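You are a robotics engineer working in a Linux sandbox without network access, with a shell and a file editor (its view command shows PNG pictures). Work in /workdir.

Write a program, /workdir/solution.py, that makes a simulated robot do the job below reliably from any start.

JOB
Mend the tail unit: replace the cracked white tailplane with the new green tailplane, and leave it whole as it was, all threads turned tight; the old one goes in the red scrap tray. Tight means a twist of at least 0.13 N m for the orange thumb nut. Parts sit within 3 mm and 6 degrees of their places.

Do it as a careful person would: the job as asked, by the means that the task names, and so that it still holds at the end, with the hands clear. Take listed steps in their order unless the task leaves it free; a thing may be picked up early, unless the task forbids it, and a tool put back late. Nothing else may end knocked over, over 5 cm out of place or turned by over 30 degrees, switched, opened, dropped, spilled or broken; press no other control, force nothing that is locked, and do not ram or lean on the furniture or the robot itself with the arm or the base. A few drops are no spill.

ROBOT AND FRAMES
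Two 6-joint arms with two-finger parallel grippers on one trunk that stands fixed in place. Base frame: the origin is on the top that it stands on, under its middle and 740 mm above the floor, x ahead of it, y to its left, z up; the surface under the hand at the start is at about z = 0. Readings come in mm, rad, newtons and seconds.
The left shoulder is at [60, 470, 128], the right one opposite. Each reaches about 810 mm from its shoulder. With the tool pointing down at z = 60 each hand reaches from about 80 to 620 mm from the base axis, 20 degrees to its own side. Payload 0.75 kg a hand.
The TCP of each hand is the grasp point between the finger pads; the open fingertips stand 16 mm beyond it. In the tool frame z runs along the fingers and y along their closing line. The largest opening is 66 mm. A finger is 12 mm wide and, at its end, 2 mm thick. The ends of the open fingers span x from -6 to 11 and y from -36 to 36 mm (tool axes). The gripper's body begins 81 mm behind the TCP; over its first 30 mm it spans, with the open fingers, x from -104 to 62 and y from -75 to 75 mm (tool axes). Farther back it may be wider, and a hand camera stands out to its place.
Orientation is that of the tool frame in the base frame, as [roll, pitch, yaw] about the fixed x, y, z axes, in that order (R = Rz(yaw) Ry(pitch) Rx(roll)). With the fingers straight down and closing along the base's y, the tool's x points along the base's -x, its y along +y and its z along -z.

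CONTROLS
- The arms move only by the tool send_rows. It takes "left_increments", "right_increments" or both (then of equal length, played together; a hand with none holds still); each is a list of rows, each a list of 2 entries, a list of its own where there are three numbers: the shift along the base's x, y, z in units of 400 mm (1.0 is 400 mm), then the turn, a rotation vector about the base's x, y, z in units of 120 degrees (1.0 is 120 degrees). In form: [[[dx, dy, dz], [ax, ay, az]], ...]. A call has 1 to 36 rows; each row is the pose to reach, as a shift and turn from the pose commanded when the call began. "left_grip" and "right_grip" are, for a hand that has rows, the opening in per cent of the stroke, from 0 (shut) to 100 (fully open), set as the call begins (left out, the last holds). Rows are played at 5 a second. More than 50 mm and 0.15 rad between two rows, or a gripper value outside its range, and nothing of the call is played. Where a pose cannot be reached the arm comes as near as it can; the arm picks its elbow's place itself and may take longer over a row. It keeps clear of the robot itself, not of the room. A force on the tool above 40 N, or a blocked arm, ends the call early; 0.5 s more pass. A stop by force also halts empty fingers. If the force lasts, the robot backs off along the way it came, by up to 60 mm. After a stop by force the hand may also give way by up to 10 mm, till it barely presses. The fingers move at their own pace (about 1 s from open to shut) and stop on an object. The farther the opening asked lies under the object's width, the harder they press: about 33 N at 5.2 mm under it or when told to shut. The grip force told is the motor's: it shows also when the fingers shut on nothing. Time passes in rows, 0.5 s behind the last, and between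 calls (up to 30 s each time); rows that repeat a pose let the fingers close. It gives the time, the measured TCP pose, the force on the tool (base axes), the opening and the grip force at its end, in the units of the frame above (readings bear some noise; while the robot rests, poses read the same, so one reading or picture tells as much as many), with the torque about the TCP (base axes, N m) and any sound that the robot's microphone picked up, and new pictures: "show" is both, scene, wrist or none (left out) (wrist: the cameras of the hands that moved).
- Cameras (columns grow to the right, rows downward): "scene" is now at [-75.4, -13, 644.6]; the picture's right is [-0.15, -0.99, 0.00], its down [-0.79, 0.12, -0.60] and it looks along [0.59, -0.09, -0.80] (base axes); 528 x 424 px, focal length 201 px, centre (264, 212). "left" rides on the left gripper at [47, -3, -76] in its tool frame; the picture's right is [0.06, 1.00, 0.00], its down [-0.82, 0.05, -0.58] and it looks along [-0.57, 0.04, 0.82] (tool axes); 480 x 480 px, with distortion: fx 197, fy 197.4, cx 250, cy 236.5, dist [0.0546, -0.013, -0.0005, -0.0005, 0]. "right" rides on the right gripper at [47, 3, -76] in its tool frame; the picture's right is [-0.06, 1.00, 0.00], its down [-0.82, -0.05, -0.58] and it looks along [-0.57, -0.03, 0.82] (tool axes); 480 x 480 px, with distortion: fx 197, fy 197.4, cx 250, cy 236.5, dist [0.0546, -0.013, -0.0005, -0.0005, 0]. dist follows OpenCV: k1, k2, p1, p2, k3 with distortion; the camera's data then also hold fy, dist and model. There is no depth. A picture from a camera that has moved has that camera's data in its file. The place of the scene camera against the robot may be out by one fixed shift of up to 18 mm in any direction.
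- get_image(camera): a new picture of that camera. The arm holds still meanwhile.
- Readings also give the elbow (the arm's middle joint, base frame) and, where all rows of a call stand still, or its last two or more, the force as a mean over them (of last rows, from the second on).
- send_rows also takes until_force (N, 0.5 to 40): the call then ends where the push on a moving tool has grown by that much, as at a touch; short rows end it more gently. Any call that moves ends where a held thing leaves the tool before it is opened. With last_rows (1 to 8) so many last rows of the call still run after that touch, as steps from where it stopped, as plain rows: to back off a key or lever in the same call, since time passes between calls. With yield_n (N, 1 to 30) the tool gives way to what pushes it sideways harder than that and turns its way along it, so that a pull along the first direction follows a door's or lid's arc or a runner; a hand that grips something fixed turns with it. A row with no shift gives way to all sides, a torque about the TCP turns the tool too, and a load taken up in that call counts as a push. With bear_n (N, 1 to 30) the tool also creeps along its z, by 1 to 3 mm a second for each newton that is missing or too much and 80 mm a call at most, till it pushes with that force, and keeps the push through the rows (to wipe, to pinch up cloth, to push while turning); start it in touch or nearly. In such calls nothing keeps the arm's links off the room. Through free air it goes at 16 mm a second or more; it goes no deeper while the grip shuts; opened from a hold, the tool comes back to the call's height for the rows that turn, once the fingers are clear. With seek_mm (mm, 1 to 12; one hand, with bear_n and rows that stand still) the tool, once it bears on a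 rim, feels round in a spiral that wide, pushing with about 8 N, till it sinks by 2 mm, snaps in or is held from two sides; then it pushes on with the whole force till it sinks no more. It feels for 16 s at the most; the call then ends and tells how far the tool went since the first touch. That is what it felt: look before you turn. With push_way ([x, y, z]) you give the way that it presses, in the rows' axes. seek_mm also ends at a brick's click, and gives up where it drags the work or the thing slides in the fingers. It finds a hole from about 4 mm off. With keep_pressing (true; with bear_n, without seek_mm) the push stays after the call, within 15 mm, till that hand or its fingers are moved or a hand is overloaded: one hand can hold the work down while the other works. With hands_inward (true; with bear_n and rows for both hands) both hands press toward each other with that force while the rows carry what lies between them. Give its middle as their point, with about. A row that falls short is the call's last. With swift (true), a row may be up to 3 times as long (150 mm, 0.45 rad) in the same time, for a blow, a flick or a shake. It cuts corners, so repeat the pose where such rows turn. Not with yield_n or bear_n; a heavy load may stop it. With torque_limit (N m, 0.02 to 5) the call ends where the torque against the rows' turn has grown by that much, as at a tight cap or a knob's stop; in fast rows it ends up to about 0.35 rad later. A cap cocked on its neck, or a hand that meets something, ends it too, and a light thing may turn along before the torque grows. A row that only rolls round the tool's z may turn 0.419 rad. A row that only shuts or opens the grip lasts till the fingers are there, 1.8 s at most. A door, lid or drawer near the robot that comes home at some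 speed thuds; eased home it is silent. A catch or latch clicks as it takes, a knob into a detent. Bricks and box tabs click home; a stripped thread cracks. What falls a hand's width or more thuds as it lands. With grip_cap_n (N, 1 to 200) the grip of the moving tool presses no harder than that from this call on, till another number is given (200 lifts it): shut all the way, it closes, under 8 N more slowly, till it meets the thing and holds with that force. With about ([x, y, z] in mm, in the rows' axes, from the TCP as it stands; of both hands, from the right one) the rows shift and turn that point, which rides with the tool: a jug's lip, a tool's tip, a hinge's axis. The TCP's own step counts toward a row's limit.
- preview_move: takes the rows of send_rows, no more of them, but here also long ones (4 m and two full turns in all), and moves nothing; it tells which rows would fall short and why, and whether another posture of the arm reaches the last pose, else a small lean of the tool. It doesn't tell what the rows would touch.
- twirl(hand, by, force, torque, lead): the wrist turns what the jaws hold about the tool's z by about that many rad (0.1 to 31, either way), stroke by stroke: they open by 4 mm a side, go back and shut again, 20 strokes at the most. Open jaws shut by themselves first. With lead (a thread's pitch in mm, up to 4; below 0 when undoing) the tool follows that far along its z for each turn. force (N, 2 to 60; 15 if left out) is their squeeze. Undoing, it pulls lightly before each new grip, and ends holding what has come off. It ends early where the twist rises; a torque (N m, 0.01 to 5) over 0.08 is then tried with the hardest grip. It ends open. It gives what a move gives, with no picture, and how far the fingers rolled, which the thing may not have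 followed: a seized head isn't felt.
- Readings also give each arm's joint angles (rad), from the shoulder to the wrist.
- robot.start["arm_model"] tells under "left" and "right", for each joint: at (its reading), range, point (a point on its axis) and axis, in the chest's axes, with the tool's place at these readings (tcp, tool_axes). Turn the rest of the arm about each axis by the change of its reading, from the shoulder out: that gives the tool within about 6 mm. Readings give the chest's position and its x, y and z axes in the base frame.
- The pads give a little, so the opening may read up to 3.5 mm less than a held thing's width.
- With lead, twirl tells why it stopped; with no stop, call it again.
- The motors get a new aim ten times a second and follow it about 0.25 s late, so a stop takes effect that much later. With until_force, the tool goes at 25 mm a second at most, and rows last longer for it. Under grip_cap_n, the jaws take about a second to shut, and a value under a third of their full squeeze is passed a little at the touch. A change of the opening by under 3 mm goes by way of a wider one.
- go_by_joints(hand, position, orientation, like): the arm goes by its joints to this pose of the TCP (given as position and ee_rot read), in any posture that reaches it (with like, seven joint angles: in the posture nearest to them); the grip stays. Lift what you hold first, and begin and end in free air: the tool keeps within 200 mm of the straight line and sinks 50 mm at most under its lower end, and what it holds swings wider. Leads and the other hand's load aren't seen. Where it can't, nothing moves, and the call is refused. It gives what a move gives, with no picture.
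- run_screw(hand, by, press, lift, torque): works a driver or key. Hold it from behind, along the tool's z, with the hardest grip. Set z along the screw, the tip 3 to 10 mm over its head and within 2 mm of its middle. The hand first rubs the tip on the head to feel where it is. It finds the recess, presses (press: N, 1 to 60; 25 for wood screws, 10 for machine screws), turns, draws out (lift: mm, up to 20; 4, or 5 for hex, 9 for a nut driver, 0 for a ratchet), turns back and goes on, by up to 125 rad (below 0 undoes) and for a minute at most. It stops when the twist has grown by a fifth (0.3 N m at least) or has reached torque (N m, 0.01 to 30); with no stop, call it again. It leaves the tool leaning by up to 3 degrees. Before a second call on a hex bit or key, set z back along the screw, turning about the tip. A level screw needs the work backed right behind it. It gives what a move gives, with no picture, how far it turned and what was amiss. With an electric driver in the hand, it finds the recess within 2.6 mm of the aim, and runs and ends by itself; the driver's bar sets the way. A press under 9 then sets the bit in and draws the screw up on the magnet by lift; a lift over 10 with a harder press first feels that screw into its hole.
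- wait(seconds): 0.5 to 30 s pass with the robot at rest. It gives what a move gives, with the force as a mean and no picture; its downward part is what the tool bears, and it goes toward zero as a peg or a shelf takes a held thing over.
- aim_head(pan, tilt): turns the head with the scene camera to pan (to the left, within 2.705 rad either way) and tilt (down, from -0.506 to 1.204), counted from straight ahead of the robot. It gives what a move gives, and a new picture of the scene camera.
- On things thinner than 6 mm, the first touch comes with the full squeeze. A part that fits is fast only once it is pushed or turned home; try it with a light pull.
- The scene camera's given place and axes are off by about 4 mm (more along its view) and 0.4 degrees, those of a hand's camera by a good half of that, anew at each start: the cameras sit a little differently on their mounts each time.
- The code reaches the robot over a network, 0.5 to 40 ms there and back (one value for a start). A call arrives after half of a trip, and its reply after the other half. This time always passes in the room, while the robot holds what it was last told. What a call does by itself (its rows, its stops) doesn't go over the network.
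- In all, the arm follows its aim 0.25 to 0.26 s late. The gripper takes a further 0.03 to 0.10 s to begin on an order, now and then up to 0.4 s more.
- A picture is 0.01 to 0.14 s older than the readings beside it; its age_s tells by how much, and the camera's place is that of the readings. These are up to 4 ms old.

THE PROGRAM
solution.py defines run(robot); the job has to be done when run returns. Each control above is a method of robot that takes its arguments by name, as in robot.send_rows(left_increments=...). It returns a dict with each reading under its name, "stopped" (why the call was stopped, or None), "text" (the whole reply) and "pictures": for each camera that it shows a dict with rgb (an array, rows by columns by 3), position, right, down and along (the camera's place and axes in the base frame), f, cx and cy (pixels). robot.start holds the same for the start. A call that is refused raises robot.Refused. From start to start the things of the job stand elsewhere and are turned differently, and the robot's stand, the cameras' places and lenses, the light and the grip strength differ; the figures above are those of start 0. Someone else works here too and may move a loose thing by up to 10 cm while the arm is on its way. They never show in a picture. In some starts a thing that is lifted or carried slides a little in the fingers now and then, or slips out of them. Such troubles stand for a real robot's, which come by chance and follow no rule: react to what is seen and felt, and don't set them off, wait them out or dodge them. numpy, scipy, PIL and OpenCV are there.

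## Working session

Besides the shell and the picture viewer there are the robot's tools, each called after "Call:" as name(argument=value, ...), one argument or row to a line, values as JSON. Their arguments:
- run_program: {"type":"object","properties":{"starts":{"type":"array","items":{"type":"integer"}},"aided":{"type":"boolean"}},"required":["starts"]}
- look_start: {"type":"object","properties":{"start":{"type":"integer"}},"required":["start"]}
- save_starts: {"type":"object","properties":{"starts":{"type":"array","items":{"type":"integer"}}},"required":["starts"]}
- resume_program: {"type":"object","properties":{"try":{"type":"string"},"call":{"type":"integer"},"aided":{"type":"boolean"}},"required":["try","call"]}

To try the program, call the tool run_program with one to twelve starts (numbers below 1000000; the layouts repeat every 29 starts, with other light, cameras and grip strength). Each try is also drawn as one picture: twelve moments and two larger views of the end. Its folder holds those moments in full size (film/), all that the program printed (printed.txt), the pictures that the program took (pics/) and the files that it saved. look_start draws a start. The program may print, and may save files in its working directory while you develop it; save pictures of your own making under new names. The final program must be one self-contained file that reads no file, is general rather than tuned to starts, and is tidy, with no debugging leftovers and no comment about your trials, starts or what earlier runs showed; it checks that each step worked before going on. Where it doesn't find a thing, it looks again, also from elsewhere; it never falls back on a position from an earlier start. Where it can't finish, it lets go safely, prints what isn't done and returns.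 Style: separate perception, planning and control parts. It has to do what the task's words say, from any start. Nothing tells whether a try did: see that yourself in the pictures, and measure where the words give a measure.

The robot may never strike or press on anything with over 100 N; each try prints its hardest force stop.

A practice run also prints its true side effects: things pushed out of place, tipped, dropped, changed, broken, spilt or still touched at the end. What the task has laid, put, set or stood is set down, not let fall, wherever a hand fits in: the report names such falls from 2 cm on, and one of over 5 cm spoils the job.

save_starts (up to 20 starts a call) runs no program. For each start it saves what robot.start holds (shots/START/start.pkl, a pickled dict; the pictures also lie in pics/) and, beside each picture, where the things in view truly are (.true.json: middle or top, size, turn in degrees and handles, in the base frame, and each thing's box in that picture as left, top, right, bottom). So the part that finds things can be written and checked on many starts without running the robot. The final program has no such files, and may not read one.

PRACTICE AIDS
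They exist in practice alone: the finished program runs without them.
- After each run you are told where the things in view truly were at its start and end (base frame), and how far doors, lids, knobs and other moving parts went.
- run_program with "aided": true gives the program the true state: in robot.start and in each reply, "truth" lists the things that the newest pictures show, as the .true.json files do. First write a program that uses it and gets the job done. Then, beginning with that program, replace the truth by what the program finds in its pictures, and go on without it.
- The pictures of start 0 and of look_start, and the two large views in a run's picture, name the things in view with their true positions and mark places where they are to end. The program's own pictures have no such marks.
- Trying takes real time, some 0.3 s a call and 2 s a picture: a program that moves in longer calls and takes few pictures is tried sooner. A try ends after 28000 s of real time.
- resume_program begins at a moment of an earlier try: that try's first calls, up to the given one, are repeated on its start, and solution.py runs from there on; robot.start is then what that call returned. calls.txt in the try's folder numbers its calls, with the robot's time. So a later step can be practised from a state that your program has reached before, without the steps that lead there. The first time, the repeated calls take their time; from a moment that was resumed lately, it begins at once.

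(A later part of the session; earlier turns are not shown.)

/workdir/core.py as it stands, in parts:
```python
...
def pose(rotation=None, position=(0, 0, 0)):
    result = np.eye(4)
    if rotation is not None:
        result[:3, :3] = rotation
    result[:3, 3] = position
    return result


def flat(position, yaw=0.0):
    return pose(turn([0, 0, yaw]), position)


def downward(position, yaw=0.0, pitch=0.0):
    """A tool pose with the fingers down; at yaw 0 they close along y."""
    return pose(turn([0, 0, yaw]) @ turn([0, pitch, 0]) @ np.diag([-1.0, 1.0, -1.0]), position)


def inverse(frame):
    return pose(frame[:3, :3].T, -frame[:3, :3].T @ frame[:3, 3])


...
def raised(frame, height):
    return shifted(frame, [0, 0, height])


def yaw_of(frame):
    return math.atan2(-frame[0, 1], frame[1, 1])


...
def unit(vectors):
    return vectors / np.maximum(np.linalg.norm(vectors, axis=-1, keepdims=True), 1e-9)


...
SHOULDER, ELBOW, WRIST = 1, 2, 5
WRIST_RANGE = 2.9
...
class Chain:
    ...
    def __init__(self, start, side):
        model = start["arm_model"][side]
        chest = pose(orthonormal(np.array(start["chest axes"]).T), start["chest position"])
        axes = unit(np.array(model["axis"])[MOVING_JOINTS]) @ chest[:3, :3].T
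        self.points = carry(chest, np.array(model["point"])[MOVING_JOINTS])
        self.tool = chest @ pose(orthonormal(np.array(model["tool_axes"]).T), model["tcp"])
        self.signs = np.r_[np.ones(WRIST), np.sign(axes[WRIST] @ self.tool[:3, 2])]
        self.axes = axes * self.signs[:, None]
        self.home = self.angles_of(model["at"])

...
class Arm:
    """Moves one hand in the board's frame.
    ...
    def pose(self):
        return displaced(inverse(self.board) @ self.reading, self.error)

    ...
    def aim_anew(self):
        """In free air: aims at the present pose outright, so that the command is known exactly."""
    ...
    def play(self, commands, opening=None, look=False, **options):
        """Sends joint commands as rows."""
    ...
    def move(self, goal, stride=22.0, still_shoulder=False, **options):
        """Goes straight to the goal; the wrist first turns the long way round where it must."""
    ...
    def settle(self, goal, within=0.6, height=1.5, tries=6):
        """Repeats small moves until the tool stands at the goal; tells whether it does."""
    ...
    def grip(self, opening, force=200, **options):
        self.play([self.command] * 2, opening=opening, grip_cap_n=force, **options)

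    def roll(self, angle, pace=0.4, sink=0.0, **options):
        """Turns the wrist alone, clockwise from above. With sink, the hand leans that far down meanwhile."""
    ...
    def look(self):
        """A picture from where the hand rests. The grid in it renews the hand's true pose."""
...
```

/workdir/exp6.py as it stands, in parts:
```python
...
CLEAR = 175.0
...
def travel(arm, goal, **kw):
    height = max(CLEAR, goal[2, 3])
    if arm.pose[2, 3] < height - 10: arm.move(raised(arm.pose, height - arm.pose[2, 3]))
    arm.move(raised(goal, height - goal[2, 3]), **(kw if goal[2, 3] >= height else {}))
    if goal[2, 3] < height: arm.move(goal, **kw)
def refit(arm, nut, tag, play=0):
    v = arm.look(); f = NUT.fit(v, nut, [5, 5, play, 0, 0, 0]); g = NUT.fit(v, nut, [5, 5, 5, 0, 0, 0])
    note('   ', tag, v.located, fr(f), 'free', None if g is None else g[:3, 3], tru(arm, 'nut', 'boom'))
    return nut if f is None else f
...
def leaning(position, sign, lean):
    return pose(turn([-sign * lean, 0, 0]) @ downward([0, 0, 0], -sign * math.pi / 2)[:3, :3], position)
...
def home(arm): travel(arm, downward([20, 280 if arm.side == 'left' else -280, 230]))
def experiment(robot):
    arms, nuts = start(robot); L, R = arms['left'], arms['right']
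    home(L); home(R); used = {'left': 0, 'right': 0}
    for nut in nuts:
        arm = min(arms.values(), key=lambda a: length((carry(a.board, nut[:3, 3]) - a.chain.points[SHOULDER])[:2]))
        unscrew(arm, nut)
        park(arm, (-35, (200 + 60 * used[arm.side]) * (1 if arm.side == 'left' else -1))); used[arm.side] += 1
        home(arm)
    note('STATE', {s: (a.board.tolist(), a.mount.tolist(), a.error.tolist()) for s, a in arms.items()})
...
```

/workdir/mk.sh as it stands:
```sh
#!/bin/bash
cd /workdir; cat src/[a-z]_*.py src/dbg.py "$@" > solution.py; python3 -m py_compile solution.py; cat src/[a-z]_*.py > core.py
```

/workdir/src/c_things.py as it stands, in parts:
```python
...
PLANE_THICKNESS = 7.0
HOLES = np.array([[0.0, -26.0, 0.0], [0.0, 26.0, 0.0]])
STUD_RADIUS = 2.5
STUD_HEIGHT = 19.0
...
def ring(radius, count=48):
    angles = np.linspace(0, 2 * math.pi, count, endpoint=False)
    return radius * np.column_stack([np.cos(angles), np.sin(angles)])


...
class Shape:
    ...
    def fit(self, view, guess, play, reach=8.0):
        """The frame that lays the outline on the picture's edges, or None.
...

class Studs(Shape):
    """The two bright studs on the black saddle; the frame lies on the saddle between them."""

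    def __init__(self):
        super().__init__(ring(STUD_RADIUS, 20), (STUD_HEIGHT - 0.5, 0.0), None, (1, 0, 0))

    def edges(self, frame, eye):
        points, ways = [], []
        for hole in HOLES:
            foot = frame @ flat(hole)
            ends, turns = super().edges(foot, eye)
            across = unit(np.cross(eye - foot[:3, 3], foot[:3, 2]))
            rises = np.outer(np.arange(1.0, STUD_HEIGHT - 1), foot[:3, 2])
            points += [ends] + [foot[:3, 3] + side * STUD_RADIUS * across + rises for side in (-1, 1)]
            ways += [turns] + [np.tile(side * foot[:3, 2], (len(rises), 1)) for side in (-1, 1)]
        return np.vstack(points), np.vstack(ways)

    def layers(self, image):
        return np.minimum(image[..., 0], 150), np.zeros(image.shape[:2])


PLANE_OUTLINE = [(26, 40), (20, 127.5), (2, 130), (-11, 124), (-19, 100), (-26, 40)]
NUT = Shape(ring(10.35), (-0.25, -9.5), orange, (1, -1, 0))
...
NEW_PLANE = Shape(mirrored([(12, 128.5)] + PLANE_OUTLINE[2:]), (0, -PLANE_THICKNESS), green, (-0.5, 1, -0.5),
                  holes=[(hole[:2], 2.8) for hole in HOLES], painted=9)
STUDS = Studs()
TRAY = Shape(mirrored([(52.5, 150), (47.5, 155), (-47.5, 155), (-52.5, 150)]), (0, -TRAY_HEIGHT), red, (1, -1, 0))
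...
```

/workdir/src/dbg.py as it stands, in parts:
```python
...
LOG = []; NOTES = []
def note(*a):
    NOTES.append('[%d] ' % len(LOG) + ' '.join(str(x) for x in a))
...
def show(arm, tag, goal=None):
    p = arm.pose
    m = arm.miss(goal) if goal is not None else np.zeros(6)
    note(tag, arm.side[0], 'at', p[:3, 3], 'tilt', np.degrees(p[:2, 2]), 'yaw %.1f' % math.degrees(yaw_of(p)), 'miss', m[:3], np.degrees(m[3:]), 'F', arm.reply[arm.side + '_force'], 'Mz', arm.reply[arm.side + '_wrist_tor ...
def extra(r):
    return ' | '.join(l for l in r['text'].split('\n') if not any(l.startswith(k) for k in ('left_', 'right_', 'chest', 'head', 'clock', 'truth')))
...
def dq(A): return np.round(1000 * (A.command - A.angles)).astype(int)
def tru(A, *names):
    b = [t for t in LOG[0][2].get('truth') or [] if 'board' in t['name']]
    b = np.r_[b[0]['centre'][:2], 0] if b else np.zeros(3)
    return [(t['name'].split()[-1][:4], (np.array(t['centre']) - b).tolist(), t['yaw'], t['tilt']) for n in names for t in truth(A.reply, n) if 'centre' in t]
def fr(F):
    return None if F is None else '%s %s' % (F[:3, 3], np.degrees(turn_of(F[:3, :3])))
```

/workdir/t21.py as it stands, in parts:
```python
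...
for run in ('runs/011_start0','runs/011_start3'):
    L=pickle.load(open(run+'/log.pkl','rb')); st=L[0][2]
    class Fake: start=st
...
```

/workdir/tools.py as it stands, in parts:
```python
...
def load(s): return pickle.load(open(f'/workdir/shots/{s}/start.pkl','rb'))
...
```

```bash
cd /workdir && sed -i "s/return np.minimum(image\[..., 0\], 150), np.zeros/return 16 * np.sqrt(np.minimum(image[..., 0], 150)), np.zeros/" src/c_things.py
cat > mkstate.py <<'EOF'
import sys,pickle,glob
out={}
for run in sys.argv[1:]:
    L=pickle.load(open(run+'/log.pkl','rb')); st=L[0][2]
    state=eval([l for l in open(run+'/notes.txt') if 'STATE' in l][-1].split('STATE ')[1])
    keep={k:st[k] for k in ('arm_model','chest axes','chest position')}
    keep['truth']=[t for t in st.get('truth') or [] if 'board' in t['name']]
    out[run]=(keep,state)
open('state.py','w').write('STATES = '+repr(out)+'''
def restore(robot):
    keep, state = STATES[RUN]
    robot.start = {**robot.start, **keep}; LOG[0] = ('start', {}, robot.start)
    arms = {s: Arm(robot, s) for s in ('left', 'right')}
    for s, a in arms.items():
        a.board, a.mount, a.error = (np.array(x) for x in state[s]); a.aim_anew()
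    return arms['left'], arms['right']
''')
EOF
python3 mkstate.py runs/013_start0 runs/013_start4
python3 - <<'EOF'
s=open('/workdir/exp6.py').read()
open('/workdir/lib6.py','w').write(s[:s.index('def experiment')])
EOF
cat > exp7.py <<'EOF'
RUN = 'runs/013_start0'
def held_plane(L, held, tag):
    v = L.look(); f = NEW_PLANE.fit(v, L.pose @ held, [1.5, 6, 2, 0.15, 0.03, 0.02])
    if f is None: note(tag, 'no fit', NEW_PLANE.share); return held
    h = inverse(L.pose) @ f
    note(tag, v.located, fr(f), 'share %.2f' % NEW_PLANE.share, 'slid', fr(inverse(held) @ h), tru(L, 'green', 'boom'), 'Fz', L.reply['left_force'][2]); return h
def experiment(robot):
    L, R = restore(robot); lean = 0.25
    travel(L, leaning([-20, 16, CLEAR], 1, lean), look=True, opening=66); studs = STUDS.fit(L.look(), flat([-20, 0, 79]), [5, 5, 0, 0, 0, 0.1], 5); note('studs', fr(studs))
    L.move(studs @ leaning([0, 16, 45], 1, lean), look=True); studs = STUDS.fit(L.look(), studs, [5, 5, 0, 0, 0, 0.1], 4); note('studs', fr(studs))
    travel(L, leaning([55, 266, CLEAR], 1, lean), look=True)
    plane = NEW_PLANE.fit(L.look(), flat([55, 250, 36]), [10, 10, 0, 0, 0, 0.1])
    L.move(plane @ leaning([0, 16, 35], 1, lean), look=True); plane = NEW_PLANE.fit(L.look(), plane, [10, 10, 0, 0, 0, 0.1]); note('green', fr(plane))
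    g = plane @ leaning([0, 16, 5.5], 1, lean); L.move(g, stride=8); L.settle(g, 1.0)
    L.grip(0, look=True); L.look(); show(L, 'gripped', g); held = held_plane(L, inverse(L.pose) @ plane, 'gripped')
    L.move(raised(L.pose, 30), stride=8, look=True); held = held_plane(L, held, 'lifted')
    travel(L, raised(studs, 7 + 45) @ inverse(held), look=True); held = held_plane(L, held, 'over')
    for off in ([0, 0], [0.7, 0], [0, 0.7], [-1.2, 0], [0, -1.2], [0, 0]):
        seat = studs @ flat([off[0], off[1], 7])
        L.move(raised(seat, 22) @ inverse(held), stride=6, look=True); held = held_plane(L, held, 'hover %s' % off)
        g = raised(seat, 21) @ inverse(held); n0 = len(LOG); ok = L.settle(g, within=0.3); show(L, 'settled %s %d' % (ok, len(LOG) - n0), g)
        L.move(raised(g, -6), stride=1.5, still_shoulder=True, look=True); held = held_plane(L, held, 'probe'); show(L, 'probe', raised(g, -6))
        if (L.pose @ held)[2, 3] < 104:
            g = seat @ inverse(held); L.move(g, stride=3, look=True); held = held_plane(L, held, 'down'); show(L, 'down', g)
        if off == [0, 0] and len(LOG) > 40: break
        L.move(raised(L.pose, 112 - (L.pose @ held)[2, 3]), stride=3, look=True); held = held_plane(L, held, 'up')
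    L.grip(66, look=True); held_plane(L, held, 'released'); L.move(raised(L.pose, 40), stride=8, look=True)
    note(fr(NEW_PLANE.fit(L.look(), seat, [3, 3, 5, 0.1, 0.1, 0.1])), tru(L, 'green', 'boom')); home(L)
EOF
./mk.sh state.py lib6.py exp7.py
```

```text
(no output)
```

Call:
resume_program(
  try="013_start0",
  call=100,
  aided=true,
)

```text
start 0: the program ran to its end; ended at 367 s after 59 calls; force stops 0; side effects: none; picture: runs/014_start0/film.png
truly, at the start (base frame, mm): new green tailplane middle [345.0, 250.0, 33.0], turned -90.0 degrees; orange thumb nut middle [270.0, 26.0, 93.0], turned -90.0 degrees; orange thumb nut middle [270.0, -26.0, 93.0], turned -90.0 degrees; cracked white tailplane middle [270.0, 0.0, 82.0], turned -90.0 degrees; tail scrap top [365.0, -235.0, 13.0], turned -90.0 degrees; red scrap tray middle [365.0, -235.0, 24.0], turned -90.0 degrees; tail boom middle [276.0, 0.0, 78.0], turned -90.0 degrees; tail repair board middle [290.0, 0.0, 15.0], turned -90.0 degrees; tail leaflet middle [551.0, -12.0, 133.0], turned -88.0 degrees
truly, at the end (base frame, mm): new green tailplane middle [272.0, 1.0, 83.0], turned -90.0 degrees; orange thumb nut middle [255.0, 200.0, 16.0], turned -60.0 degrees; orange thumb nut middle [256.0, -199.0, 16.0], turned 165.0 degrees; cracked white tailplane middle [365.0, -230.0, 17.0], turned -90.0 degrees; tail scrap top [365.0, -235.0, 13.0], turned -90.0 degrees; red scrap tray middle [365.0, -235.0, 24.0], turned -90.0 degrees; tail boom middle [277.0, 0.0, 78.0], turned -90.0 degrees; tail repair board middle [290.0, 0.0, 15.0], turned -90.0 degrees; tail leaflet middle [551.0, -12.0, 133.0], turned -88.0 degrees
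```

```bash
cd /workdir; cat > n.sh <<'EOF'
#!/bin/bash
grep -v STATE /workdir/runs/$1*/notes.txt -h | sed "s/\[ *-\?0\. *-\?0\. *-\?0\.\]//g; s/  */ /g; s/\[ /[/g; s/ \]/]/g; s/\.0,/,/g; s/\.0\]/]/g; s/'//g" | cut -c1-${2:-220}
EOF
chmod +x n.sh; ./n.sh 014
```

```text
[4] studs [-19.2 -0.32 79.] [-0. -0. 0.03]
[5] studs [-19.26 -0.37 79.] [-0. -0. -0.2]
[8] green [54.72 249.59 36.] [-0. -0. 0.04]
[10] gripped l at [54.77 266.95 40.68] tilt [0.18 -13.94] yaw -89.8 miss [-0.06 -1.36 0.81] [-0.24 0.13 -0.19] F [-2.6, 0.5, 2.4] Mz 0.03 w 51.0 None t 286.2
[10] gripped True [54.77 249.34 35.73] [-0.06 0.62 0.02] share 1.00 slid [0.04 -0.25 -0.27] [-0.06 0.62 -0.02] [(tail, [55, 250, 33], -90, 0), (boom, [-13, 0, 78], -90, 0)] Fz 2.4
[11] lifted True [53.13 250.06 64.38] [-0.07 0.6 -0.14] share 1.00 slid [0.01 -0.01 -0.01] [-0.03 -0.08 -0.] [(tail, [53, 251, 61], -90, 0), (boom, [-13, 0, 78], -90, 0)] Fz -3.6
[14] over True [-21.93 -2.22 131.73] [-0.64 1.17 -0.67] share 0.99 slid [-0. 0.04 -0.03] [0.03 -0.01 -0.01] [(tail, [-22, -1, 128], -91, 1), (boom, [-13, 0, 78], -90, 0)] Fz 2.1
[15] hover [0, 0] True [-18.84 0.04 107.13] [0.09 0.26 -0.17] share 0.99 slid [-0. 0.02 0.02] [0.01 0.16 0.01] [(tail, [-19, 1, 104], -90, 0), (boom, [-13, 0, 78], -90, 0)] Fz 2.9
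[18] settled True 3 l at [-19.12 17.29 112.04] tilt [0.77 -13.81] yaw -89.9 miss [-0.14 -0.11 -0.05] [-0.09 -0.04 -0.08] F [1, -2.4, 1.2] Mz 0.01 w 51.0 None t 299.4
[19] probe True [-19.06 -0.35 102.16] [-0.15 -0.2 0.02] share 1.00 slid [0. -0.07 0.] [(tail, [-19, 1, 99], -90, 1), (boom, [-13, 0, 78], -90, 0)] Fz 0.1
[19] probe l at [-19.12 17.23 107.1] tilt [0.97 -14.04] yaw -89.8 miss [-0.13 -0.04 -1.11] [0.15 0.13 -0.22] F [2.5, -4.6, 0.1] Mz -0.08 w 51.0 None t 301.4
[20] down True [-18.65 -0.15 86.63] [0.07 -0.91 0.02] share 0.93 slid [-0.08 0.18 0.11] [-0.03 -0.89 -0.01] [(tail, [-18, 1, 83], -90, 1), (boom, [-13, 0, 78], -90, 0)] Fz 2.3
[20] down l at [-18.62 17.22 91.53] tilt [0.79 -13.8] yaw -89.7 miss [-0.63 -0.03 -0.55] [-0.1 0.01 -0.23] F [0.6, -1.2, 2.3] Mz -0.02 w 51.0 None t 303.6
[21] up True [-18.47 -0.44 112.02] [0.03 -0.17 -0.1] share 1.00 slid [0.07 -0.15 -0.1] [0.03 0.8 0.01] [(tail, [-18, 0, 109], -90, 1), (boom, [-13, 0, 78], -90, 0)] Fz -4.0
[22] hover [0.7, 0] True [-18.41 -1.2 107.47] [0.01 0.14 -0.09] share 0.99 slid [0.02 -0.01 -0.01] [-0. 0.18 0.01] [(tail, [-18, 0, 104], -90, 1), (boom, [-13, 0, 78], -90, 0)] Fz 3.0
[28] settled False 6 l at [-18.44 17.54 111.96] tilt [0.8 -13.61] yaw -89.9 miss [-0.13 -0.37 0.03] [-0.3 -0.02 -0.08] F [-0.2, -1, 0.1] Mz -0.01 w 51.0 None t 313.1
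[29] probe True [-18.49 -1.16 104.04] [-0.27 0. -0.] share 1.00 slid [-0.01 -0.02 -0.01] [0.01 -0.01 0.01] [(tail, [-18, 0, 101], -90, 1), (boom, [-13, 0, 78], -90, 0)] Fz 1.9
[29] probe l at [-18.54 16.42 108.95] tilt [0.84 -14.16] yaw -89.8 miss [-0.03 0.75 -2.97] [0.28 -0.01 -0.19] F [1.4, -3.7, 1.9] Mz -0.02 w 51.0 None t 314.9
[30] up True [-18.37 -0.41 111.08] [-0.16 0.02 -0.04] share 1.00 slid [0.01 0.01 0.01] [-0. -0.03 -0.] [(tail, [-18, 0, 108], -90, 1), (boom, [-13, 0, 78], -90, 0)] Fz -3.0
[31] hover [0, 0.7] True [-18.76 -0.16 108.91] [-0.1 -0.26 -0.29] share 1.00 slid [-0.01 -0.02 0.] [0. -0.09 -0.] [(tail, [-19, 1, 105], -90, 1), (boom, [-13, 0, 78], -90, 0)] Fz 1.7
[35] settled True 4 l at [-19.33 17.91 111.97] tilt [0.82 -14.] yaw -90.0 miss [0.09 -0.01 0.02] [0.1 0.14 0.01] F [0.9, -3.1, 0.9] Mz 0.03 w 51.0 None t 321.4
[36] probe True [-18.96 -0.17 103.71] [-0.62 -0.22 -0.26] share 1.00 slid [0.02 -0.01 -0.01] [-0.01 0.15 0.01] [(tail, [-19, 1, 100], -90, 1), (boom, [-13, 0, 78], -90, 0)] Fz 1.5
[36] probe l at [-18.98 17.47 108.51] tilt [1.03 -14.5] yaw -90.0 miss [-0.27 0.43 -2.53] [0.61 0.38 0.07] F [1.1, -2.8, 1.5] Mz 0.01 w 51.0 None t 323.1
[37] down True [-19.78 -0.09 87.24] [-0.09 -0.21 -0.11] share 0.91 slid [-0.02 0.16 0.01] [-0.03 -0.24 -0.01] [(tail, [-20, 1, 84], -90, 1), (boom, [-13, 0, 78], -90, 0)] Fz 2.9
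[37] down l at [-19.8 17.33 92.2] tilt [0.83 -13.96] yaw -89.9 miss [0.53 0.58 -1.21] [0.06 -0.03 -0.1] F [0.6, -2.5, 2.9] Mz -0.02 w 51.0 None t 325.3
[38] up True [-19.54 -0.42 110.88] [0.06 -0.09 -0.14] share 1.00 slid [0. -0.14 -0.01] [0.04 0.11 0.01] [(tail, [-19, 0, 108], -90, 1), (boom, [-13, 0, 78], -90, 0)] Fz -2.1
[39] hover [-1.2, 0] True [-20.11 -0.52 110.3] [-0.03 0.22 -0.07] share 1.00 slid [0.01 -0.01 0.] [0. 0.13 0.01] [(tail, [-20, 0, 107], -90, 1), (boom, [-13, 0, 78], -90, 0)] Fz 1.3
[42] settled True 3 l at [-20.53 17.24 111.87] tilt [0.98 -14.05] yaw -90.1 miss [0.06 -0.05 0.11] [0.15 0.17 0.12] F [1.6, -3.7, 1.6] Mz -0.02 w 51.0 None t 332.1
[43] probe True [-19.88 -0.14 101.67] [-0.58 -0.39 -0.17] share 1.00 slid [0.01 -0. -0.02] [-0. 0.03 -0.01] [(tail, [-20, 1, 98], -90, 1), (boom, [-13, 0, 78], -90, 0)] Fz 1.6
[43] probe l at [-19.94 17.47 106.51] tilt [1.26 -14.46] yaw -90.0 miss [-0.53 -0.27 -0.52] [0.57 0.42 -0.03] F [2.8, -5.1, 1.6] Mz -0.02 w 51.0 None t 333.9
[44] down True [-19.78 -0.1 86.39] [0.13 -0.58 -0.27] share 0.92 slid [-0.04 0.15 0.05] [-0.04 -0.47 -0.01] [(tail, [-19, 1, 83], -90, 1), (boom, [-13, 0, 78], -90, 0)] Fz 1.0
[44] down l at [-19.74 17.29 91.4] tilt [0.96 -13.74] yaw -90.1 miss [-0.74 -0.1 -0.39] [-0.17 0.11 0.06] F [-0.1, 0.7, 1] Mz 0.01 w 51.0 None t 336.1
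[45] up True [-19.76 -0.5 111.6] [0.25 -0.24 -0.39] share 1.00 slid [0.03 -0.16 -0.02] [0.04 0.38 0.01] [(tail, [-19, 0, 108], -90, 1), (boom, [-13, 0, 78], -90, 0)] Fz -3.5
[46] hover [0, -1.2] True [-18.09 -0.42 108.18] [0.13 -0.12 -0.15] share 1.00 slid [-0.01 0. -0.01] [-0. -0.01 0.] [(tail, [-18, 0, 105], -90, 1), (boom, [-13, 0, 78], -90, 0)] Fz 1.8
[49] settled True 3 l at [-19.41 16.23 112.22] tilt [0.75 -13.94] yaw -90.1 miss [0.15 -0.24 -0.22] [0.04 0.01 0.09] F [-0.3, 2.3, -1.3] Mz 0.03 w 51.0 None t 342.8
[50] probe True [-19.34 -1.36 101.66] [-0.43 -0.53 -0.05] share 1.00 slid [0. 0.01 0.] [-0.01 -0.08 -0.] [(tail, [-19, 0, 98], -90, 1), (boom, [-13, 0, 78], -90, 0)] Fz 2.3
[50] probe l at [-19.42 16.23 106.52] tilt [1.24 -14.31] yaw -89.8 miss [0.15 -0.23 -0.52] [0.42 0.45 -0.15] F [2.9, -3.3, 2.3] Mz 0.01 w 51.0 None t 344.8
[51] down True [-19.15 -0.18 86.52] [-0. -0.74 -0.04] share 0.92 slid [-0.06 0.15 0.07] [-0.03 -0.54 -0.02] [(tail, [-19, 1, 83], -90, 1), (boom, [-13, 0, 78], -90, 0)] Fz 2.7
[51] down l at [-19.15 17.22 91.46] tilt [0.93 -13.86] yaw -89.8 miss [-0.11 -1.24 -0.46] [-0.03 0.2 -0.18] F [0.8, -1.6, 2.7] Mz 0.01 w 51.0 None t 347.0
[52] up True [-18.94 -0.51 111.73] [-0.02 -0.3 -0.15] share 1.00 slid [0.05 -0.15 -0.07] [0.03 0.51 0.02] [(tail, [-19, 0, 108], -90, 1), (boom, [-13, 0, 78], -90, 0)] Fz -3.7
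[53] hover [0, 0] True [-19.7 -0.25 107.24] [-0.09 -0.01 -0.16] share 1.00 slid [0.01 -0.02 -0.01] [0.01 0.1 -0.] [(tail, [-20, 1, 104], -90, 1), (boom, [-13, 0, 78], -90, 0)] Fz 1.3
[54] settled True 1 l at [-19.51 17.32 111.91] tilt [0.9 -13.99] yaw -89.9 miss [0.25 -0.12 0.09] [0.09 0.12 -0.07] F [0.4, -2, -0.6] Mz 0.0 w 51.0 None t 351.9
[55] probe True [-19.55 -0.17 100.77] [-0.53 -0.31 -0.11] share 1.00 slid [0. -0.02 0.01] [-0.01 -0.03 0.01] [(tail, [-19, 1, 98], -90, 1), (boom, [-13, 0, 78], -90, 0)] Fz 2.1
[55] probe l at [-19.59 17.47 105.6] tilt [1.06 -14.42] yaw -89.9 miss [0.33 -0.27 0.4] [0.53 0.28 -0.08] F [2.5, -5.9, 2.1] Mz 0.0 w 51.0 None t 353.7
[56] down True [-18.76 -0.07 86.08] [-0.06 -0.64 -0.1] share 0.92 slid [-0.07 0.2 0.12] [-0.09 -0.7 -0.02] [(tail, [-18, 1, 83], -90, 1), (boom, [-13, 0, 78], -90, 0)] Fz 3.7
[56] down l at [-18.71 17.32 90.96] tilt [0.7 -13.87] yaw -89.9 miss [-0.54 -0.09 0.03] [-0.03 -0.07 -0.12] F [-1.4, 2.2, 3.7] Mz -0.02 w 51.0 None t 355.7
[57] released True [-18.76 -0.1 85.84] [-0.08 -0.2 -0.05] share 0.91 slid [-0.37 -0.31 -0.11] [-0.16 0.66 0.] [(tail, [-18, 1, 83], -90, 0), (boom, [-13, 0, 78], -90, 0)] Fz -0.5
[58] [-18.75 -0.12 85.89] [-0.11 -0.55 -0.04] [(tail, [-18, 1, 83], -90, 0), (boom, [-13, 0, 78], -90, 0)]
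```

```bash
cd /workdir && python3 - <<'EOF'
import pickle,numpy as np
from scipy.spatial.transform import Rotation as Ro
L=pickle.load(open('runs/010_start0/log.pkl','rb'))
for i,(n,k,r) in enumerate(L):
    if i<22 or i>56: continue
    t=r.get('truth') or []
    nut=[(x['centre'],x['yaw']) for x in t if 'nut' in x['name'] and x['centre'][1]<0]; boom=[(x['centre'],x['yaw']) for x in t if 'boom' in x['name']]
    print(i,'J6 %.3f'%r['right_joint angles'][6],'Mz',r['right_wrist_torque'][2],'F',r['right_force'],'w',r['right_grip_width'],r['right_position'],(nut,boom) if r.get('pictures') else '')
EOF
```

```text
22 J6 -0.501 Mz 0.0 F [-1.7, -2.3, -1.9] w 33.9 [269.6, -24.7, 128.3] ([([270.0, -26.0, 93.0], -90.0)], [([276.0, 0.0, 78.0], -90.0)])
23 J6 -0.501 Mz 0.02 F [4.5, 7.3, 1.3] w 33.9 [271.3, -25.4, 108.2] 
24 J6 -0.499 Mz -0.03 F [1.8, 3.6, 0.9] w 33.9 [271.6, -26.0, 102.3] 
25 J6 -0.497 Mz 0.0 F [0.9, 3.5, 1.1] w 33.9 [271.1, -25.5, 101.9] 
26 J6 -0.497 Mz -0.02 F [1.3, 2.3, 1.3] w 33.9 [270.9, -25.5, 101.7] ([([270.0, -26.0, 93.0], -90.0)], [([276.0, 0.0, 78.0], -90.0)])
27 J6 -0.487 Mz 0.07 F [3.0, 3.7, 4.6] w 19.6 [270.8, -25.2, 101.2] 
28 J6 -0.459 Mz 0.03 F [3.6, 4.7, 5.9] w 19.6 [270.8, -25.3, 101.2] 
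29 J6 -0.433 Mz 0.08 F [3.5, 5.5, 6.5] w 19.6 [270.7, -25.3, 101.2] 
30 J6 -0.431 Mz 0.0 F [4.3, 5.0, 5.7] w 19.6 [270.7, -25.3, 101.2] ([([270.0, -26.0, 93.0], -93.0)], [([276.0, 0.0, 78.0], -90.0)])
31 J6 -0.403 Mz 0.08 F [1.1, 0.7, -0.7] w 19.9 [270.7, -25.3, 101.2] 
32 J6 -0.374 Mz 0.11 F [3.9, 5.4, 4.2] w 19.6 [270.7, -25.4, 101.2] 
33 J6 -0.349 Mz 0.11 F [3.0, 5.2, 3.9] w 19.9 [270.7, -25.4, 101.2] 
34 J6 -0.312 Mz 0.12 F [4.1, 5.9, 5.9] w 19.9 [270.6, -25.5, 101.2] 
35 J6 -0.311 Mz 0.09 F [3.7, 6.2, 6.5] w 19.9 [270.6, -25.5, 101.2] ([([270.0, -26.0, 93.0], -100.0)], [([276.0, 0.0, 78.0], -90.0)])
36 J6 -0.283 Mz 0.17 F [0.4, -0.2, -0.2] w 19.9 [270.5, -25.7, 101.2] 
37 J6 -0.258 Mz 0.15 F [2.4, 4.6, 4.6] w 19.9 [270.5, -25.8, 101.2] 
38 J6 -0.220 Mz 0.16 F [3.6, 4.9, 5.3] w 19.9 [270.3, -26.5, 101.3] 
39 J6 -0.197 Mz 0.17 F [1.8, 1.8, 0.8] w 19.9 [270.3, -26.5, 101.3] 
40 J6 -0.195 Mz 0.1 F [1.9, 2.2, 0.0] w 19.9 [270.3, -26.6, 101.3] ([([269.0, -27.0, 93.0], -106.0)], [([276.0, -1.0, 78.0], -91.0)])
41 J6 -0.164 Mz 0.16 F [2.5, 4.0, 3.5] w 19.9 [270.3, -26.6, 101.3] 
42 J6 -0.141 Mz 0.19 F [1.0, 1.8, 1.5] w 19.9 [270.3, -26.6, 101.3] 
43 J6 -0.108 Mz 0.14 F [1.0, 1.2, 0.2] w 19.9 [270.3, -26.7, 101.3] 
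44 J6 -0.079 Mz 0.23 F [1.9, 2.9, 1.0] w 19.9 [270.2, -26.7, 101.3] 
45 J6 -0.075 Mz 0.17 F [1.6, 1.4, 1.7] w 19.9 [270.2, -26.7, 101.3] ([([269.0, -27.0, 93.0], -112.0)], [([276.0, -1.0, 78.0], -91.0)])
46 J6 -0.077 Mz -0.07 F [1.2, -1.2, 0.3] w 19.9 [270.2, -26.7, 101.3] 
47 J6 -0.105 Mz -0.14 F [-0.3, -1.7, 0.0] w 19.9 [270.2, -26.8, 101.3] 
48 J6 -0.138 Mz -0.06 F [-0.4, -1.1, 0.6] w 19.6 [270.1, -26.8, 101.3] 
49 J6 -0.168 Mz -0.13 F [-0.3, -2.9, 0.3] w 19.6 [270.1, -26.9, 101.3] 
50 J6 -0.169 Mz -0.05 F [0.4, -1.4, -0.2] w 19.6 [270.1, -26.9, 101.3] ([([269.0, -27.0, 93.0], -110.0)], [([276.0, -1.0, 78.0], -91.0)])
51 J6 -0.202 Mz -0.05 F [1.8, 2.7, 4.4] w 19.6 [270.1, -26.9, 101.2] 
52 J6 -0.230 Mz -0.05 F [-0.2, -1.9, 0.4] w 19.6 [270.1, -27.0, 101.2] 
53 J6 -0.260 Mz -0.06 F [-1.1, -3.1, 0.4] w 19.6 [270.1, -27.0, 101.3] 
54 J6 -0.288 Mz -0.09 F [3.6, 4.8, 3.4] w 19.3 [270.0, -27.0, 101.2] 
55 J6 -0.290 Mz -0.07 F [3.1, 4.7, 3.2] w 19.3 [270.0, -27.0, 101.2] ([([269.0, -27.0, 93.0], -108.0)], [([276.0, -1.0, 78.0], -91.0)])
56 J6 -0.321 Mz -0.03 F [-1.5, -1.7, 0.1] w 19.3 [270.0, -27.0, 101.1] 
```

```bash
cd /workdir && python3 - <<'EOF'
s=open('src/c_things.py').read()
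a=s.index('class Studs'); b=s.index('PLANE_OUTLINE = ')
s=s[:a]+'''class Studs(Shape):
    """Bright upright studs; the frame lies in the face that they rise from."""

    def __init__(self, feet, height, contrast):
        super().__init__(ring(STUD_RADIUS, 20), (height - 0.5, 0.0), None, contrast)
        self.feet, self.height = feet, height

    def edges(self, frame, eye):
        points, ways = [], []
        for foot in (frame @ flat(foot) for foot in self.feet):
            ends, turns = super().edges(foot, eye)
            across = unit(np.cross(eye - foot[:3, 3], foot[:3, 2]))
            rises = np.outer(np.arange(1.0, self.height - 1), foot[:3, 2])
            points += [ends] + [foot[:3, 3] + side * STUD_RADIUS * across + rises for side in (-1, 1)]
            ways += [turns] + [np.tile(side * foot[:3, 2], (len(rises), 1)) for side in (-1, 1)]
        return np.vstack(points), np.vstack(ways)

    def layers(self, image):
        return 16 * np.sqrt(np.minimum(image @ self.contrast, 150)), np.zeros(image.shape[:2])


'''+s[b:]
s=s.replace("STUDS = Studs()","BARE_STUDS = Studs(HOLES, STUD_HEIGHT, (1, 0, 0))\nSTUD_END = Studs(np.zeros((1, 3)), STUD_HEIGHT - PLANE_THICKNESS, (0, 0, 1))")
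open('src/c_things.py','w').write(s)
EOF
cat > exp8.py <<'EOF'
RUN = 'runs/013_start0'
def held_nut(A, held, tag):
    v = A.look(); f = NUT.fit(v, A.pose @ held, [3, 1, 0, 0, 0, 0]); g = NUT.fit(v, A.pose @ held, [3, 1, 5, 0, 0, 0])
    if f is None: note(tag, 'no fit'); return held
    h = inverse(A.pose) @ f
    note(tag, v.located, f[:3, 3], 'share %.2f' % NUT.share, 'held', h[:3, 3], 'free', None if g is None else (inverse(A.pose) @ g)[:3, 3], [t for t in tru(A, 'nut') if abs(t[1][1] - f[1, 3]) < 15], 'Fz', A.reply[A.side + '_force'][2]); return h
def fetch(A, nut):
    travel(A, downward(nut[:3, 3] + [0, 0, 100]), opening=34, look=True); nut = refit(A, nut, 'far')
    A.move(downward(nut[:3, 3] + [0, 0, 25]), look=True); nut = refit(A, nut, 'near')
    g = downward(nut[:3, 3] + [0, 0, 3.5]); A.settle(g, 0.7, 1.0); A.grip(0, 20, look=True); A.look(); show(A, 'gripped', g)
    held = held_nut(A, inverse(A.pose) @ nut, 'gripped')
    A.move(raised(A.pose, 30), stride=10, look=True); return held_nut(A, held, 'lifted')
def put(A, held, stud, offs):
    travel(A, downward(stud[:3, 3] + [0, 0, 80]), look=True); f = STUD_END.fit(A.look(), stud, [3, 3, 0, 0, 0, 0], 4); note('stud', fr(f), STUD_END.share)
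    A.move(downward(stud[:3, 3] + [14, 0, 45]), look=True); stud = STUD_END.fit(A.look(), stud, [3, 3, 0, 0, 0, 0], 4); note('stud', fr(stud), STUD_END.share)
    for k, off in enumerate(offs):
        top = stud @ flat([off[0], off[1], 12 + 14 + 2])
        A.move(top @ inverse(held), stride=6, look=True); held = held_nut(A, held, 'hover %s' % off)
        g = top @ inverse(held); n0 = len(LOG); ok = A.settle(g, within=0.3); show(A, 'settled %s %d' % (ok, len(LOG) - n0), g)
        A.move(raised(g, -6), stride=1.5, still_shoulder=True, look=True); held_nut(A, held, 'probe')
        A.move(raised(g, -12), stride=2, look=True); held_nut(A, held, 'down')
        if k < len(offs) - 1: A.move(raised(g, 4), stride=3)
    return stud
def experiment(robot):
    L, R = restore(robot); A = R
    held = fetch(A, flat([-35, -200, 23]))
    stud = put(A, held, flat([-18.75, -26.1, 86]), ([0, 0], [1, 0], [0, 1.8], [-2.6, 0], [0, 0]))
    nut = raised(stud, 18.8)
    for stroke in range(9):
        A.roll(-WRIST_RANGE - A.angles[WRIST], opening=34, look=True); nut = refit(A, nut, 'back')
        g = downward(nut[:3, 3] + [0, 0, 3.5], yaw_of(A.pose)); A.settle(g, 1.0, 1.0); A.grip(0, 20)
        A.roll(WRIST_RANGE - A.angles[WRIST], sink=1.0, torque_limit=0.07); show(A, 'rolled J6 %.2f' % A.angles[WRIST], g)
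        if A.stopped: note(extra(A.reply)); break
        nut = raised(nut, -0.72)
    refit(A, raised(stud, 14), 'end')
EOF
./mk.sh state.py lib6.py exp8.py
```

```text
(no output)
```

Call:
resume_program(
  try="014_start0",
  call=159,
  aided=true,
)

```text
start 0: the program ran to its end; ended at 527 s after 87 calls; force stops 0; side effects: none; picture: runs/015_start0/film.png
truly, at the start (base frame, mm): new green tailplane middle [345.0, 250.0, 33.0], turned -90.0 degrees; orange thumb nut middle [270.0, 26.0, 93.0], turned -90.0 degrees; orange thumb nut middle [270.0, -26.0, 93.0], turned -90.0 degrees; cracked white tailplane middle [270.0, 0.0, 82.0], turned -90.0 degrees; tail scrap top [365.0, -235.0, 13.0], turned -90.0 degrees; red scrap tray middle [365.0, -235.0, 24.0], turned -90.0 degrees; tail boom middle [276.0, 0.0, 78.0], turned -90.0 degrees; tail repair board middle [290.0, 0.0, 15.0], turned -90.0 degrees; tail leaflet middle [551.0, -12.0, 133.0], turned -88.0 degrees
truly, at the end (base frame, mm): new green tailplane middle [276.0, -20.0, 82.0], turned -102.0 degrees; orange thumb nut middle [255.0, 200.0, 16.0], turned -60.0 degrees; orange thumb nut middle [270.0, -45.0, 93.0], turned 111.0 degrees; cracked white tailplane middle [365.0, -230.0, 17.0], turned -90.0 degrees; tail scrap top [365.0, -235.0, 13.0], turned -90.0 degrees; tail boom middle [282.0, -21.0, 78.0], turned -102.0 degrees; tail repair board middle [290.0, 0.0, 15.0], turned -90.0 degrees; red scrap tray middle [365.0, -235.0, 24.0], turned -90.0 degrees; tail leaflet middle [551.0, -12.0, 133.0], turned -88.0 degrees
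```

```bash
cd /workdir; ./n.sh 015 200
```

```text
[5] far True [-34.44 -199.79 23.] free [-35.77 -199.67 28.23] [(nut, [-35, 200, 16], -60, 0), (nut, [-34, -199, 16], 165, 0), (boom, [-13, 0, 78], -90, 0)]
[6] near True [-34.87 -199.89 23.] free [-35.9 -199.67 25.9] [(nut, [-35, 200, 16], -60, 0), (nut, [-34, -199, 16], 165, 0), (boom, [-13, 0, 78], -90, 0)]
[8] gripped r at [-35.61 -200.62 24.06] tilt [-0.04 -0.18] yaw -0.0 miss [0.74 0.72 2.44] [0.18 -0.04 0.03] F [0.1, 1, 3.3] Mz 0.04 w 18.8 None t 377.6
[8] gripped True [-35.01 -200.55 23.] share 1.00 held [-0.6 0.07 1.06] free [0.22 0.19 -0.73] [(nut, [-34, -200, 16], 163, 1)] Fz 3.3
[9] lifted True [-34.43 -199.78 52.34] share 1.00 held [-0.66 0.04 1.05] free [0.14 0.2 -0.63] [(nut, [-34, -199, 45], 163, 1)] Fz -3.3
[12] stud [-18.98 -26.61 86.] 0.625
[13] stud [-19.23 -26.59 86.] 0.75
[14] hover [0, 0] True [-19.61 -26.54 113.69] share 1.00 held [-0.78 0.04 1.05] free [-0.01 0.14 -0.4] [(nut, [-19, -26, 107], 163, 1)] Fz 0.5
[20] settled False 6 r at [-20.39 -26.38 115.44] tilt [-0.09 -0.22] yaw -0.1 miss [0.39 -0.25 -0.39] [0.04 -0.05 0.07] F [1.3, 1.8, -0.7] Mz -0.09 w 18.8 None t 394.0
[21] probe True [-19.15 -25.74 111.04] share 1.00 held [-0.84 0.07 1.05] free [-0.02 0.15 -0.41] [(nut, [-19, -25, 104], 163, 0)] Fz 1.9
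[22] down True [-19.56 -26.74 104.67] share 1.00 held [-0.74 0.03 1.05] free [0.09 0.14 -0.66] [(nut, [-19, -26, 98], 162, 0)] Fz 13.7
[24] hover [1, 0] True [-18.81 -26.69 111.79] share 1.00 held [-0.87 -0.05 1.05] free [0. 0.1 -0.43] [(nut, [-18, -26, 105], 161, 0)] Fz 2.0
[28] settled True 4 r at [-19.08 -26.44 115.14] tilt [-0.14 -0.3] yaw 0.0 miss [-0.02 -0.1 -0.09] [0.12 -0.09 -0.05] F [2.8, 4.5, 1.5] Mz -0.01 w 18.8 None t 404.7
[29] probe True [-17.71 -26.24 111.95] share 1.00 held [-0.87 -0.05 1.05] free [-0.06 0.08 -0.34] [(nut, [-17, -26, 105], 161, 0)] Fz 8.5
[30] down True [-14.52 -24.49 108.02] share 1.00 held [-2.63 0.51 1.04] free [-0.91 0.2 -2.01] [(nut, [-16, -24, 104], 158, 12)] Fz 14.6
[32] hover [0, 1.8] True [-16.05 -24.36 113.79] share 0.98 held [-2.91 0.56 1.04] free [-1.16 0.21 -1.98] [(nut, [-17, -24, 110], 158, 13)] Fz -1.3
[37] settled True 5 r at [-21.95 -25.53 114.63] tilt [-0.15 -0.47] yaw 0.1 miss [-0.18 0.18 0.42] [0.29 -0.1 -0.17] F [2.9, 4, 1.6] Mz 0.0 w 18.8 None t 416.2
[38] probe True [-19.24 -24.85 109.75] share 1.00 held [-2.83 0.46 1.04] free [-1.14 0.22 -2.07] [(nut, [-21, -25, 106], 158, 13)] Fz 1.1
[39] down no fit
[41] hover [-2.6, 0] no fit
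[42] settled True 1 r at [-24.71 -27.35 115.27] tilt [0.07 -0.06] yaw -0.0 miss [-0.02 0.21 -0.22] [-0.12 0.11 0.02] F [0.9, 0, -0.5] Mz -0.01 w 17.9 None t 424.3
[43] probe no fit
[44] down no fit
[46] hover [0, 0] no fit
[52] settled False 6 r at [-22.33 -27.55 115.27] tilt [-0.1 -0.59] yaw -0.1 miss [0.2 0.41 -0.22] [0.41 -0.06 0.03] F [-1.3, -2.2, -1.6] Mz -0.04 w 17.9 None t 437.4
[53] probe no fit
[54] down no fit
[55] back True [-19.89 -27.56 104.8] free [-19.48 -27.07 105.93] [(nut, [-35, 200, 16], -60, 0), (nut, [-20, -27, 98], 156, 0), (boom, [-13, -1, 78], -91, 0)]
[59] rolled J6 2.90 r at [-20.36 -28.13 107.14] tilt [0.02 -0.4] yaw -99.2 miss [0.47 0.56 1.16] [0.4 -0.08 -27.74] F [1.9, 4.5, 2.2] Mz 0.05 w 18.8 None t 452.7
[60] back True [-20.25 -28.69 104.09] free [-19.83 -28.18 105.24] [(nut, [-35, 200, 16], -60, 0), (nut, [-20, -28, 97], -169, 0), (boom, [-13, -2, 78], -91, 0)]
[62] rolled J6 2.89 r at [-20.81 -28.72 107.08] tilt [-0.03 -0.59] yaw -98.6 miss [0.57 0.03 0.51] [0.57 -0.18 -28.38] F [-0.6, -1.1, 0.2] Mz 0.02 w 19.9 None t 462.8
[63] back True [-20.52 -29.16 103.37] free [-20.06 -28.64 104.66] [(nut, [-35, 200, 16], -60, 0), (nut, [-20, -29, 96], -140, 0), (boom, [-13, -3, 78], -91, 0)]
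[66] rolled J6 2.90 r at [-20.53 -28.98 105.71] tilt [0.08 -0.43] yaw -99.0 miss [0.02 -0.17 1.16] [0.44 -0.02 -28.03] F [2.3, 4.1, 1.1] Mz 0.02 w 19.0 None t 475.1
[67] back True [-20.46 -29.24 102.65] free [-19.97 -28.67 104.01] [(nut, [-35, 200, 16], -60, 0), (nut, [-20, -29, 96], -115, 0), (boom, [-13, -3, 78], -91, 0)]
[69] rolled J6 2.89 r at [-20.41 -29. 105.86] tilt [0.26 -0.35] yaw -98.7 miss [-0.05 -0.24 0.29] [0.41 0.17 -28.2] F [0, -1, 0.4] Mz 0.03 w 18.8 None t 485.2
[70] back True [-20.36 -29.91 101.93] free [-19.77 -29.33 103.49] [(nut, [-35, 200, 16], -60, 0), (nut, [-20, -30, 95], -79, 0), (boom, [-13, -4, 78], -92, 0)]
[78] rolled J6 2.90 r at [-20. -29.96 105.74] tilt [0.27 0.06] yaw -99.2 miss [-0.36 0.05 -0.3] [0.01 0.28 -27.67] F [2, 2.8, -0.5] Mz 0.05 w 19.9 None t 501.8
[79] back True [-19.68 -30.3 101.22] free [-19.19 -29.78 102.59] [(nut, [-35, 200, 16], -60, 0), (nut, [-20, -30, 94], -50, 0), (boom, [-12, -4, 78], -92, 0)]
[81] rolled J6 2.90 r at [-19.63 -29.88 104.75] tilt [0.24 0.12] yaw -99.1 miss [-0.05 -0.43 -0.03] [-0.06 0.26 -27.92] F [0.3, 0.6, 0.3] Mz 0.03 w 18.8 None t 512.8
[82] back True [-19.74 -30.68 100.5] free [-19.22 -30.18 101.92] [(nut, [-35, 200, 16], -60, 0), (nut, [-20, -30, 93], -26, 0), (boom, [-12, -4, 78], -92, 0)]
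[87] rolled J6 2.89 r at [-18.64 -29.49 104.44] tilt [0.63 0.87] yaw -99.1 miss [-1.1 -1.19 -0.44] [-0.69 0.83 -28.17] F [0.9, 2.3, 0.3] Mz -0.02 w 0.0 stopped in row 17 (right hand): the held thing l
[87] right joints allow a turn about the tools z of: [0.175, -5.934] | stopped in row 17 (right hand): the held thing left the tool; the commanded pose is now the measured one
[88] end True None free None [(nut, [-35, 200, 16], -60, 0), (nut, [-20, -45, 93], 111, 0), (boom, [-8, -21, 78], -102, 0)]
```

```bash
cd /workdir && python3 - <<'EOF'
s=open('/workdir/exp8.py').read()
open('/workdir/lib8.py','w').write(s[s.index('def held_nut'):s.index('def experiment')])
EOF
cat > exp9.py <<'EOF'
RUN = 'runs/013_start0'
def experiment(robot):
    L, R = restore(robot); A = R
    nut = refit(A, flat([-19.7, -30.6, 100.5]), 'x')
    g = downward(nut[:3, 3] + [0, 0, 3.0], yaw_of(A.pose)); A.settle(g, 1.0, 1.0); A.grip(0); show(A, 'grip', g)
    A.roll(2.2); plane = flat([-19, -4, 86], -0.03); j0 = A.angles[WRIST]
    for k in range(45):
        A.roll(0.05, pace=0.025); mz = [A.twist]; F = A.reply['right_force']; lag = dq(A)[WRIST]
        if k % 3 == 2 or mz[0] > 0.1:
            for _ in range(3): mz.append(robot.wait(seconds=0.5)['right_wrist_torque'][2])
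            A.play([A.command], look=True); mz.append(A.twist)
            f = NEW_PLANE.fit(A.look(), plane, [5, 5, 0, 0, 0, 0.1]); plane = plane if f is None else f
            note(k, 'J6 %.3f' % A.angles[WRIST], 'lag', lag, dq(A)[WRIST], 'Mz', mz, 'F', F, 'w', A.opening, A.pose[:3, 3], 'plane %.2f' % np.degrees(yaw_of(plane)), tru(A, 'nut')[-1])
            if yaw_of(plane) < -0.17: break
        else: note(k, 'J6 %.3f' % A.angles[WRIST], 'lag', lag, 'Mz', mz)
EOF
./mk.sh state.py lib6.py lib8.py exp9.py; sed -n '238,243p' runs/015_start0/calls.txt
```

```text
238 508.4 s send_rows
239 512.8 s send_rows
240 517.3 s send_rows
241 518.4 s send_rows
242 519.3 s send_rows
243 520.3 s send_rows
```

Call:
resume_program(
  try="015_start0",
  call=240,
  aided=true,
)

```text
start 0: the program ran to its end; ended at 676 s after 145 calls; force stops 0; side effects: tail nut is still touched; picture: runs/016_start0/film.png
truly, at the start (base frame, mm): new green tailplane middle [345.0, 250.0, 33.0], turned -90.0 degrees; orange thumb nut middle [270.0, 26.0, 93.0], turned -90.0 degrees; orange thumb nut middle [270.0, -26.0, 93.0], turned -90.0 degrees; cracked white tailplane middle [270.0, 0.0, 82.0], turned -90.0 degrees; tail scrap top [365.0, -235.0, 13.0], turned -90.0 degrees; red scrap tray middle [365.0, -235.0, 24.0], turned -90.0 degrees; tail boom middle [276.0, 0.0, 78.0], turned -90.0 degrees; tail repair board middle [290.0, 0.0, 15.0], turned -90.0 degrees; tail leaflet middle [551.0, -12.0, 133.0], turned -88.0 degrees
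truly, at the end (base frame, mm): new green tailplane middle [266.0, -11.0, 83.0], turned -97.0 degrees; orange thumb nut middle [255.0, 200.0, 16.0], turned -60.0 degrees; orange thumb nut middle [263.0, -37.0, 93.0], turned 114.0 degrees; cracked white tailplane middle [365.0, -230.0, 17.0], turned -90.0 degrees; tail scrap top [365.0, -235.0, 13.0], turned -90.0 degrees; tail boom middle [273.0, -12.0, 78.0], turned -97.0 degrees; tail repair board middle [290.0, 0.0, 15.0], turned -90.0 degrees; red scrap tray middle [365.0, -235.0, 24.0], turned -90.0 degrees; tail leaflet middle [551.0, -12.0, 133.0], turned -88.0 degrees
```

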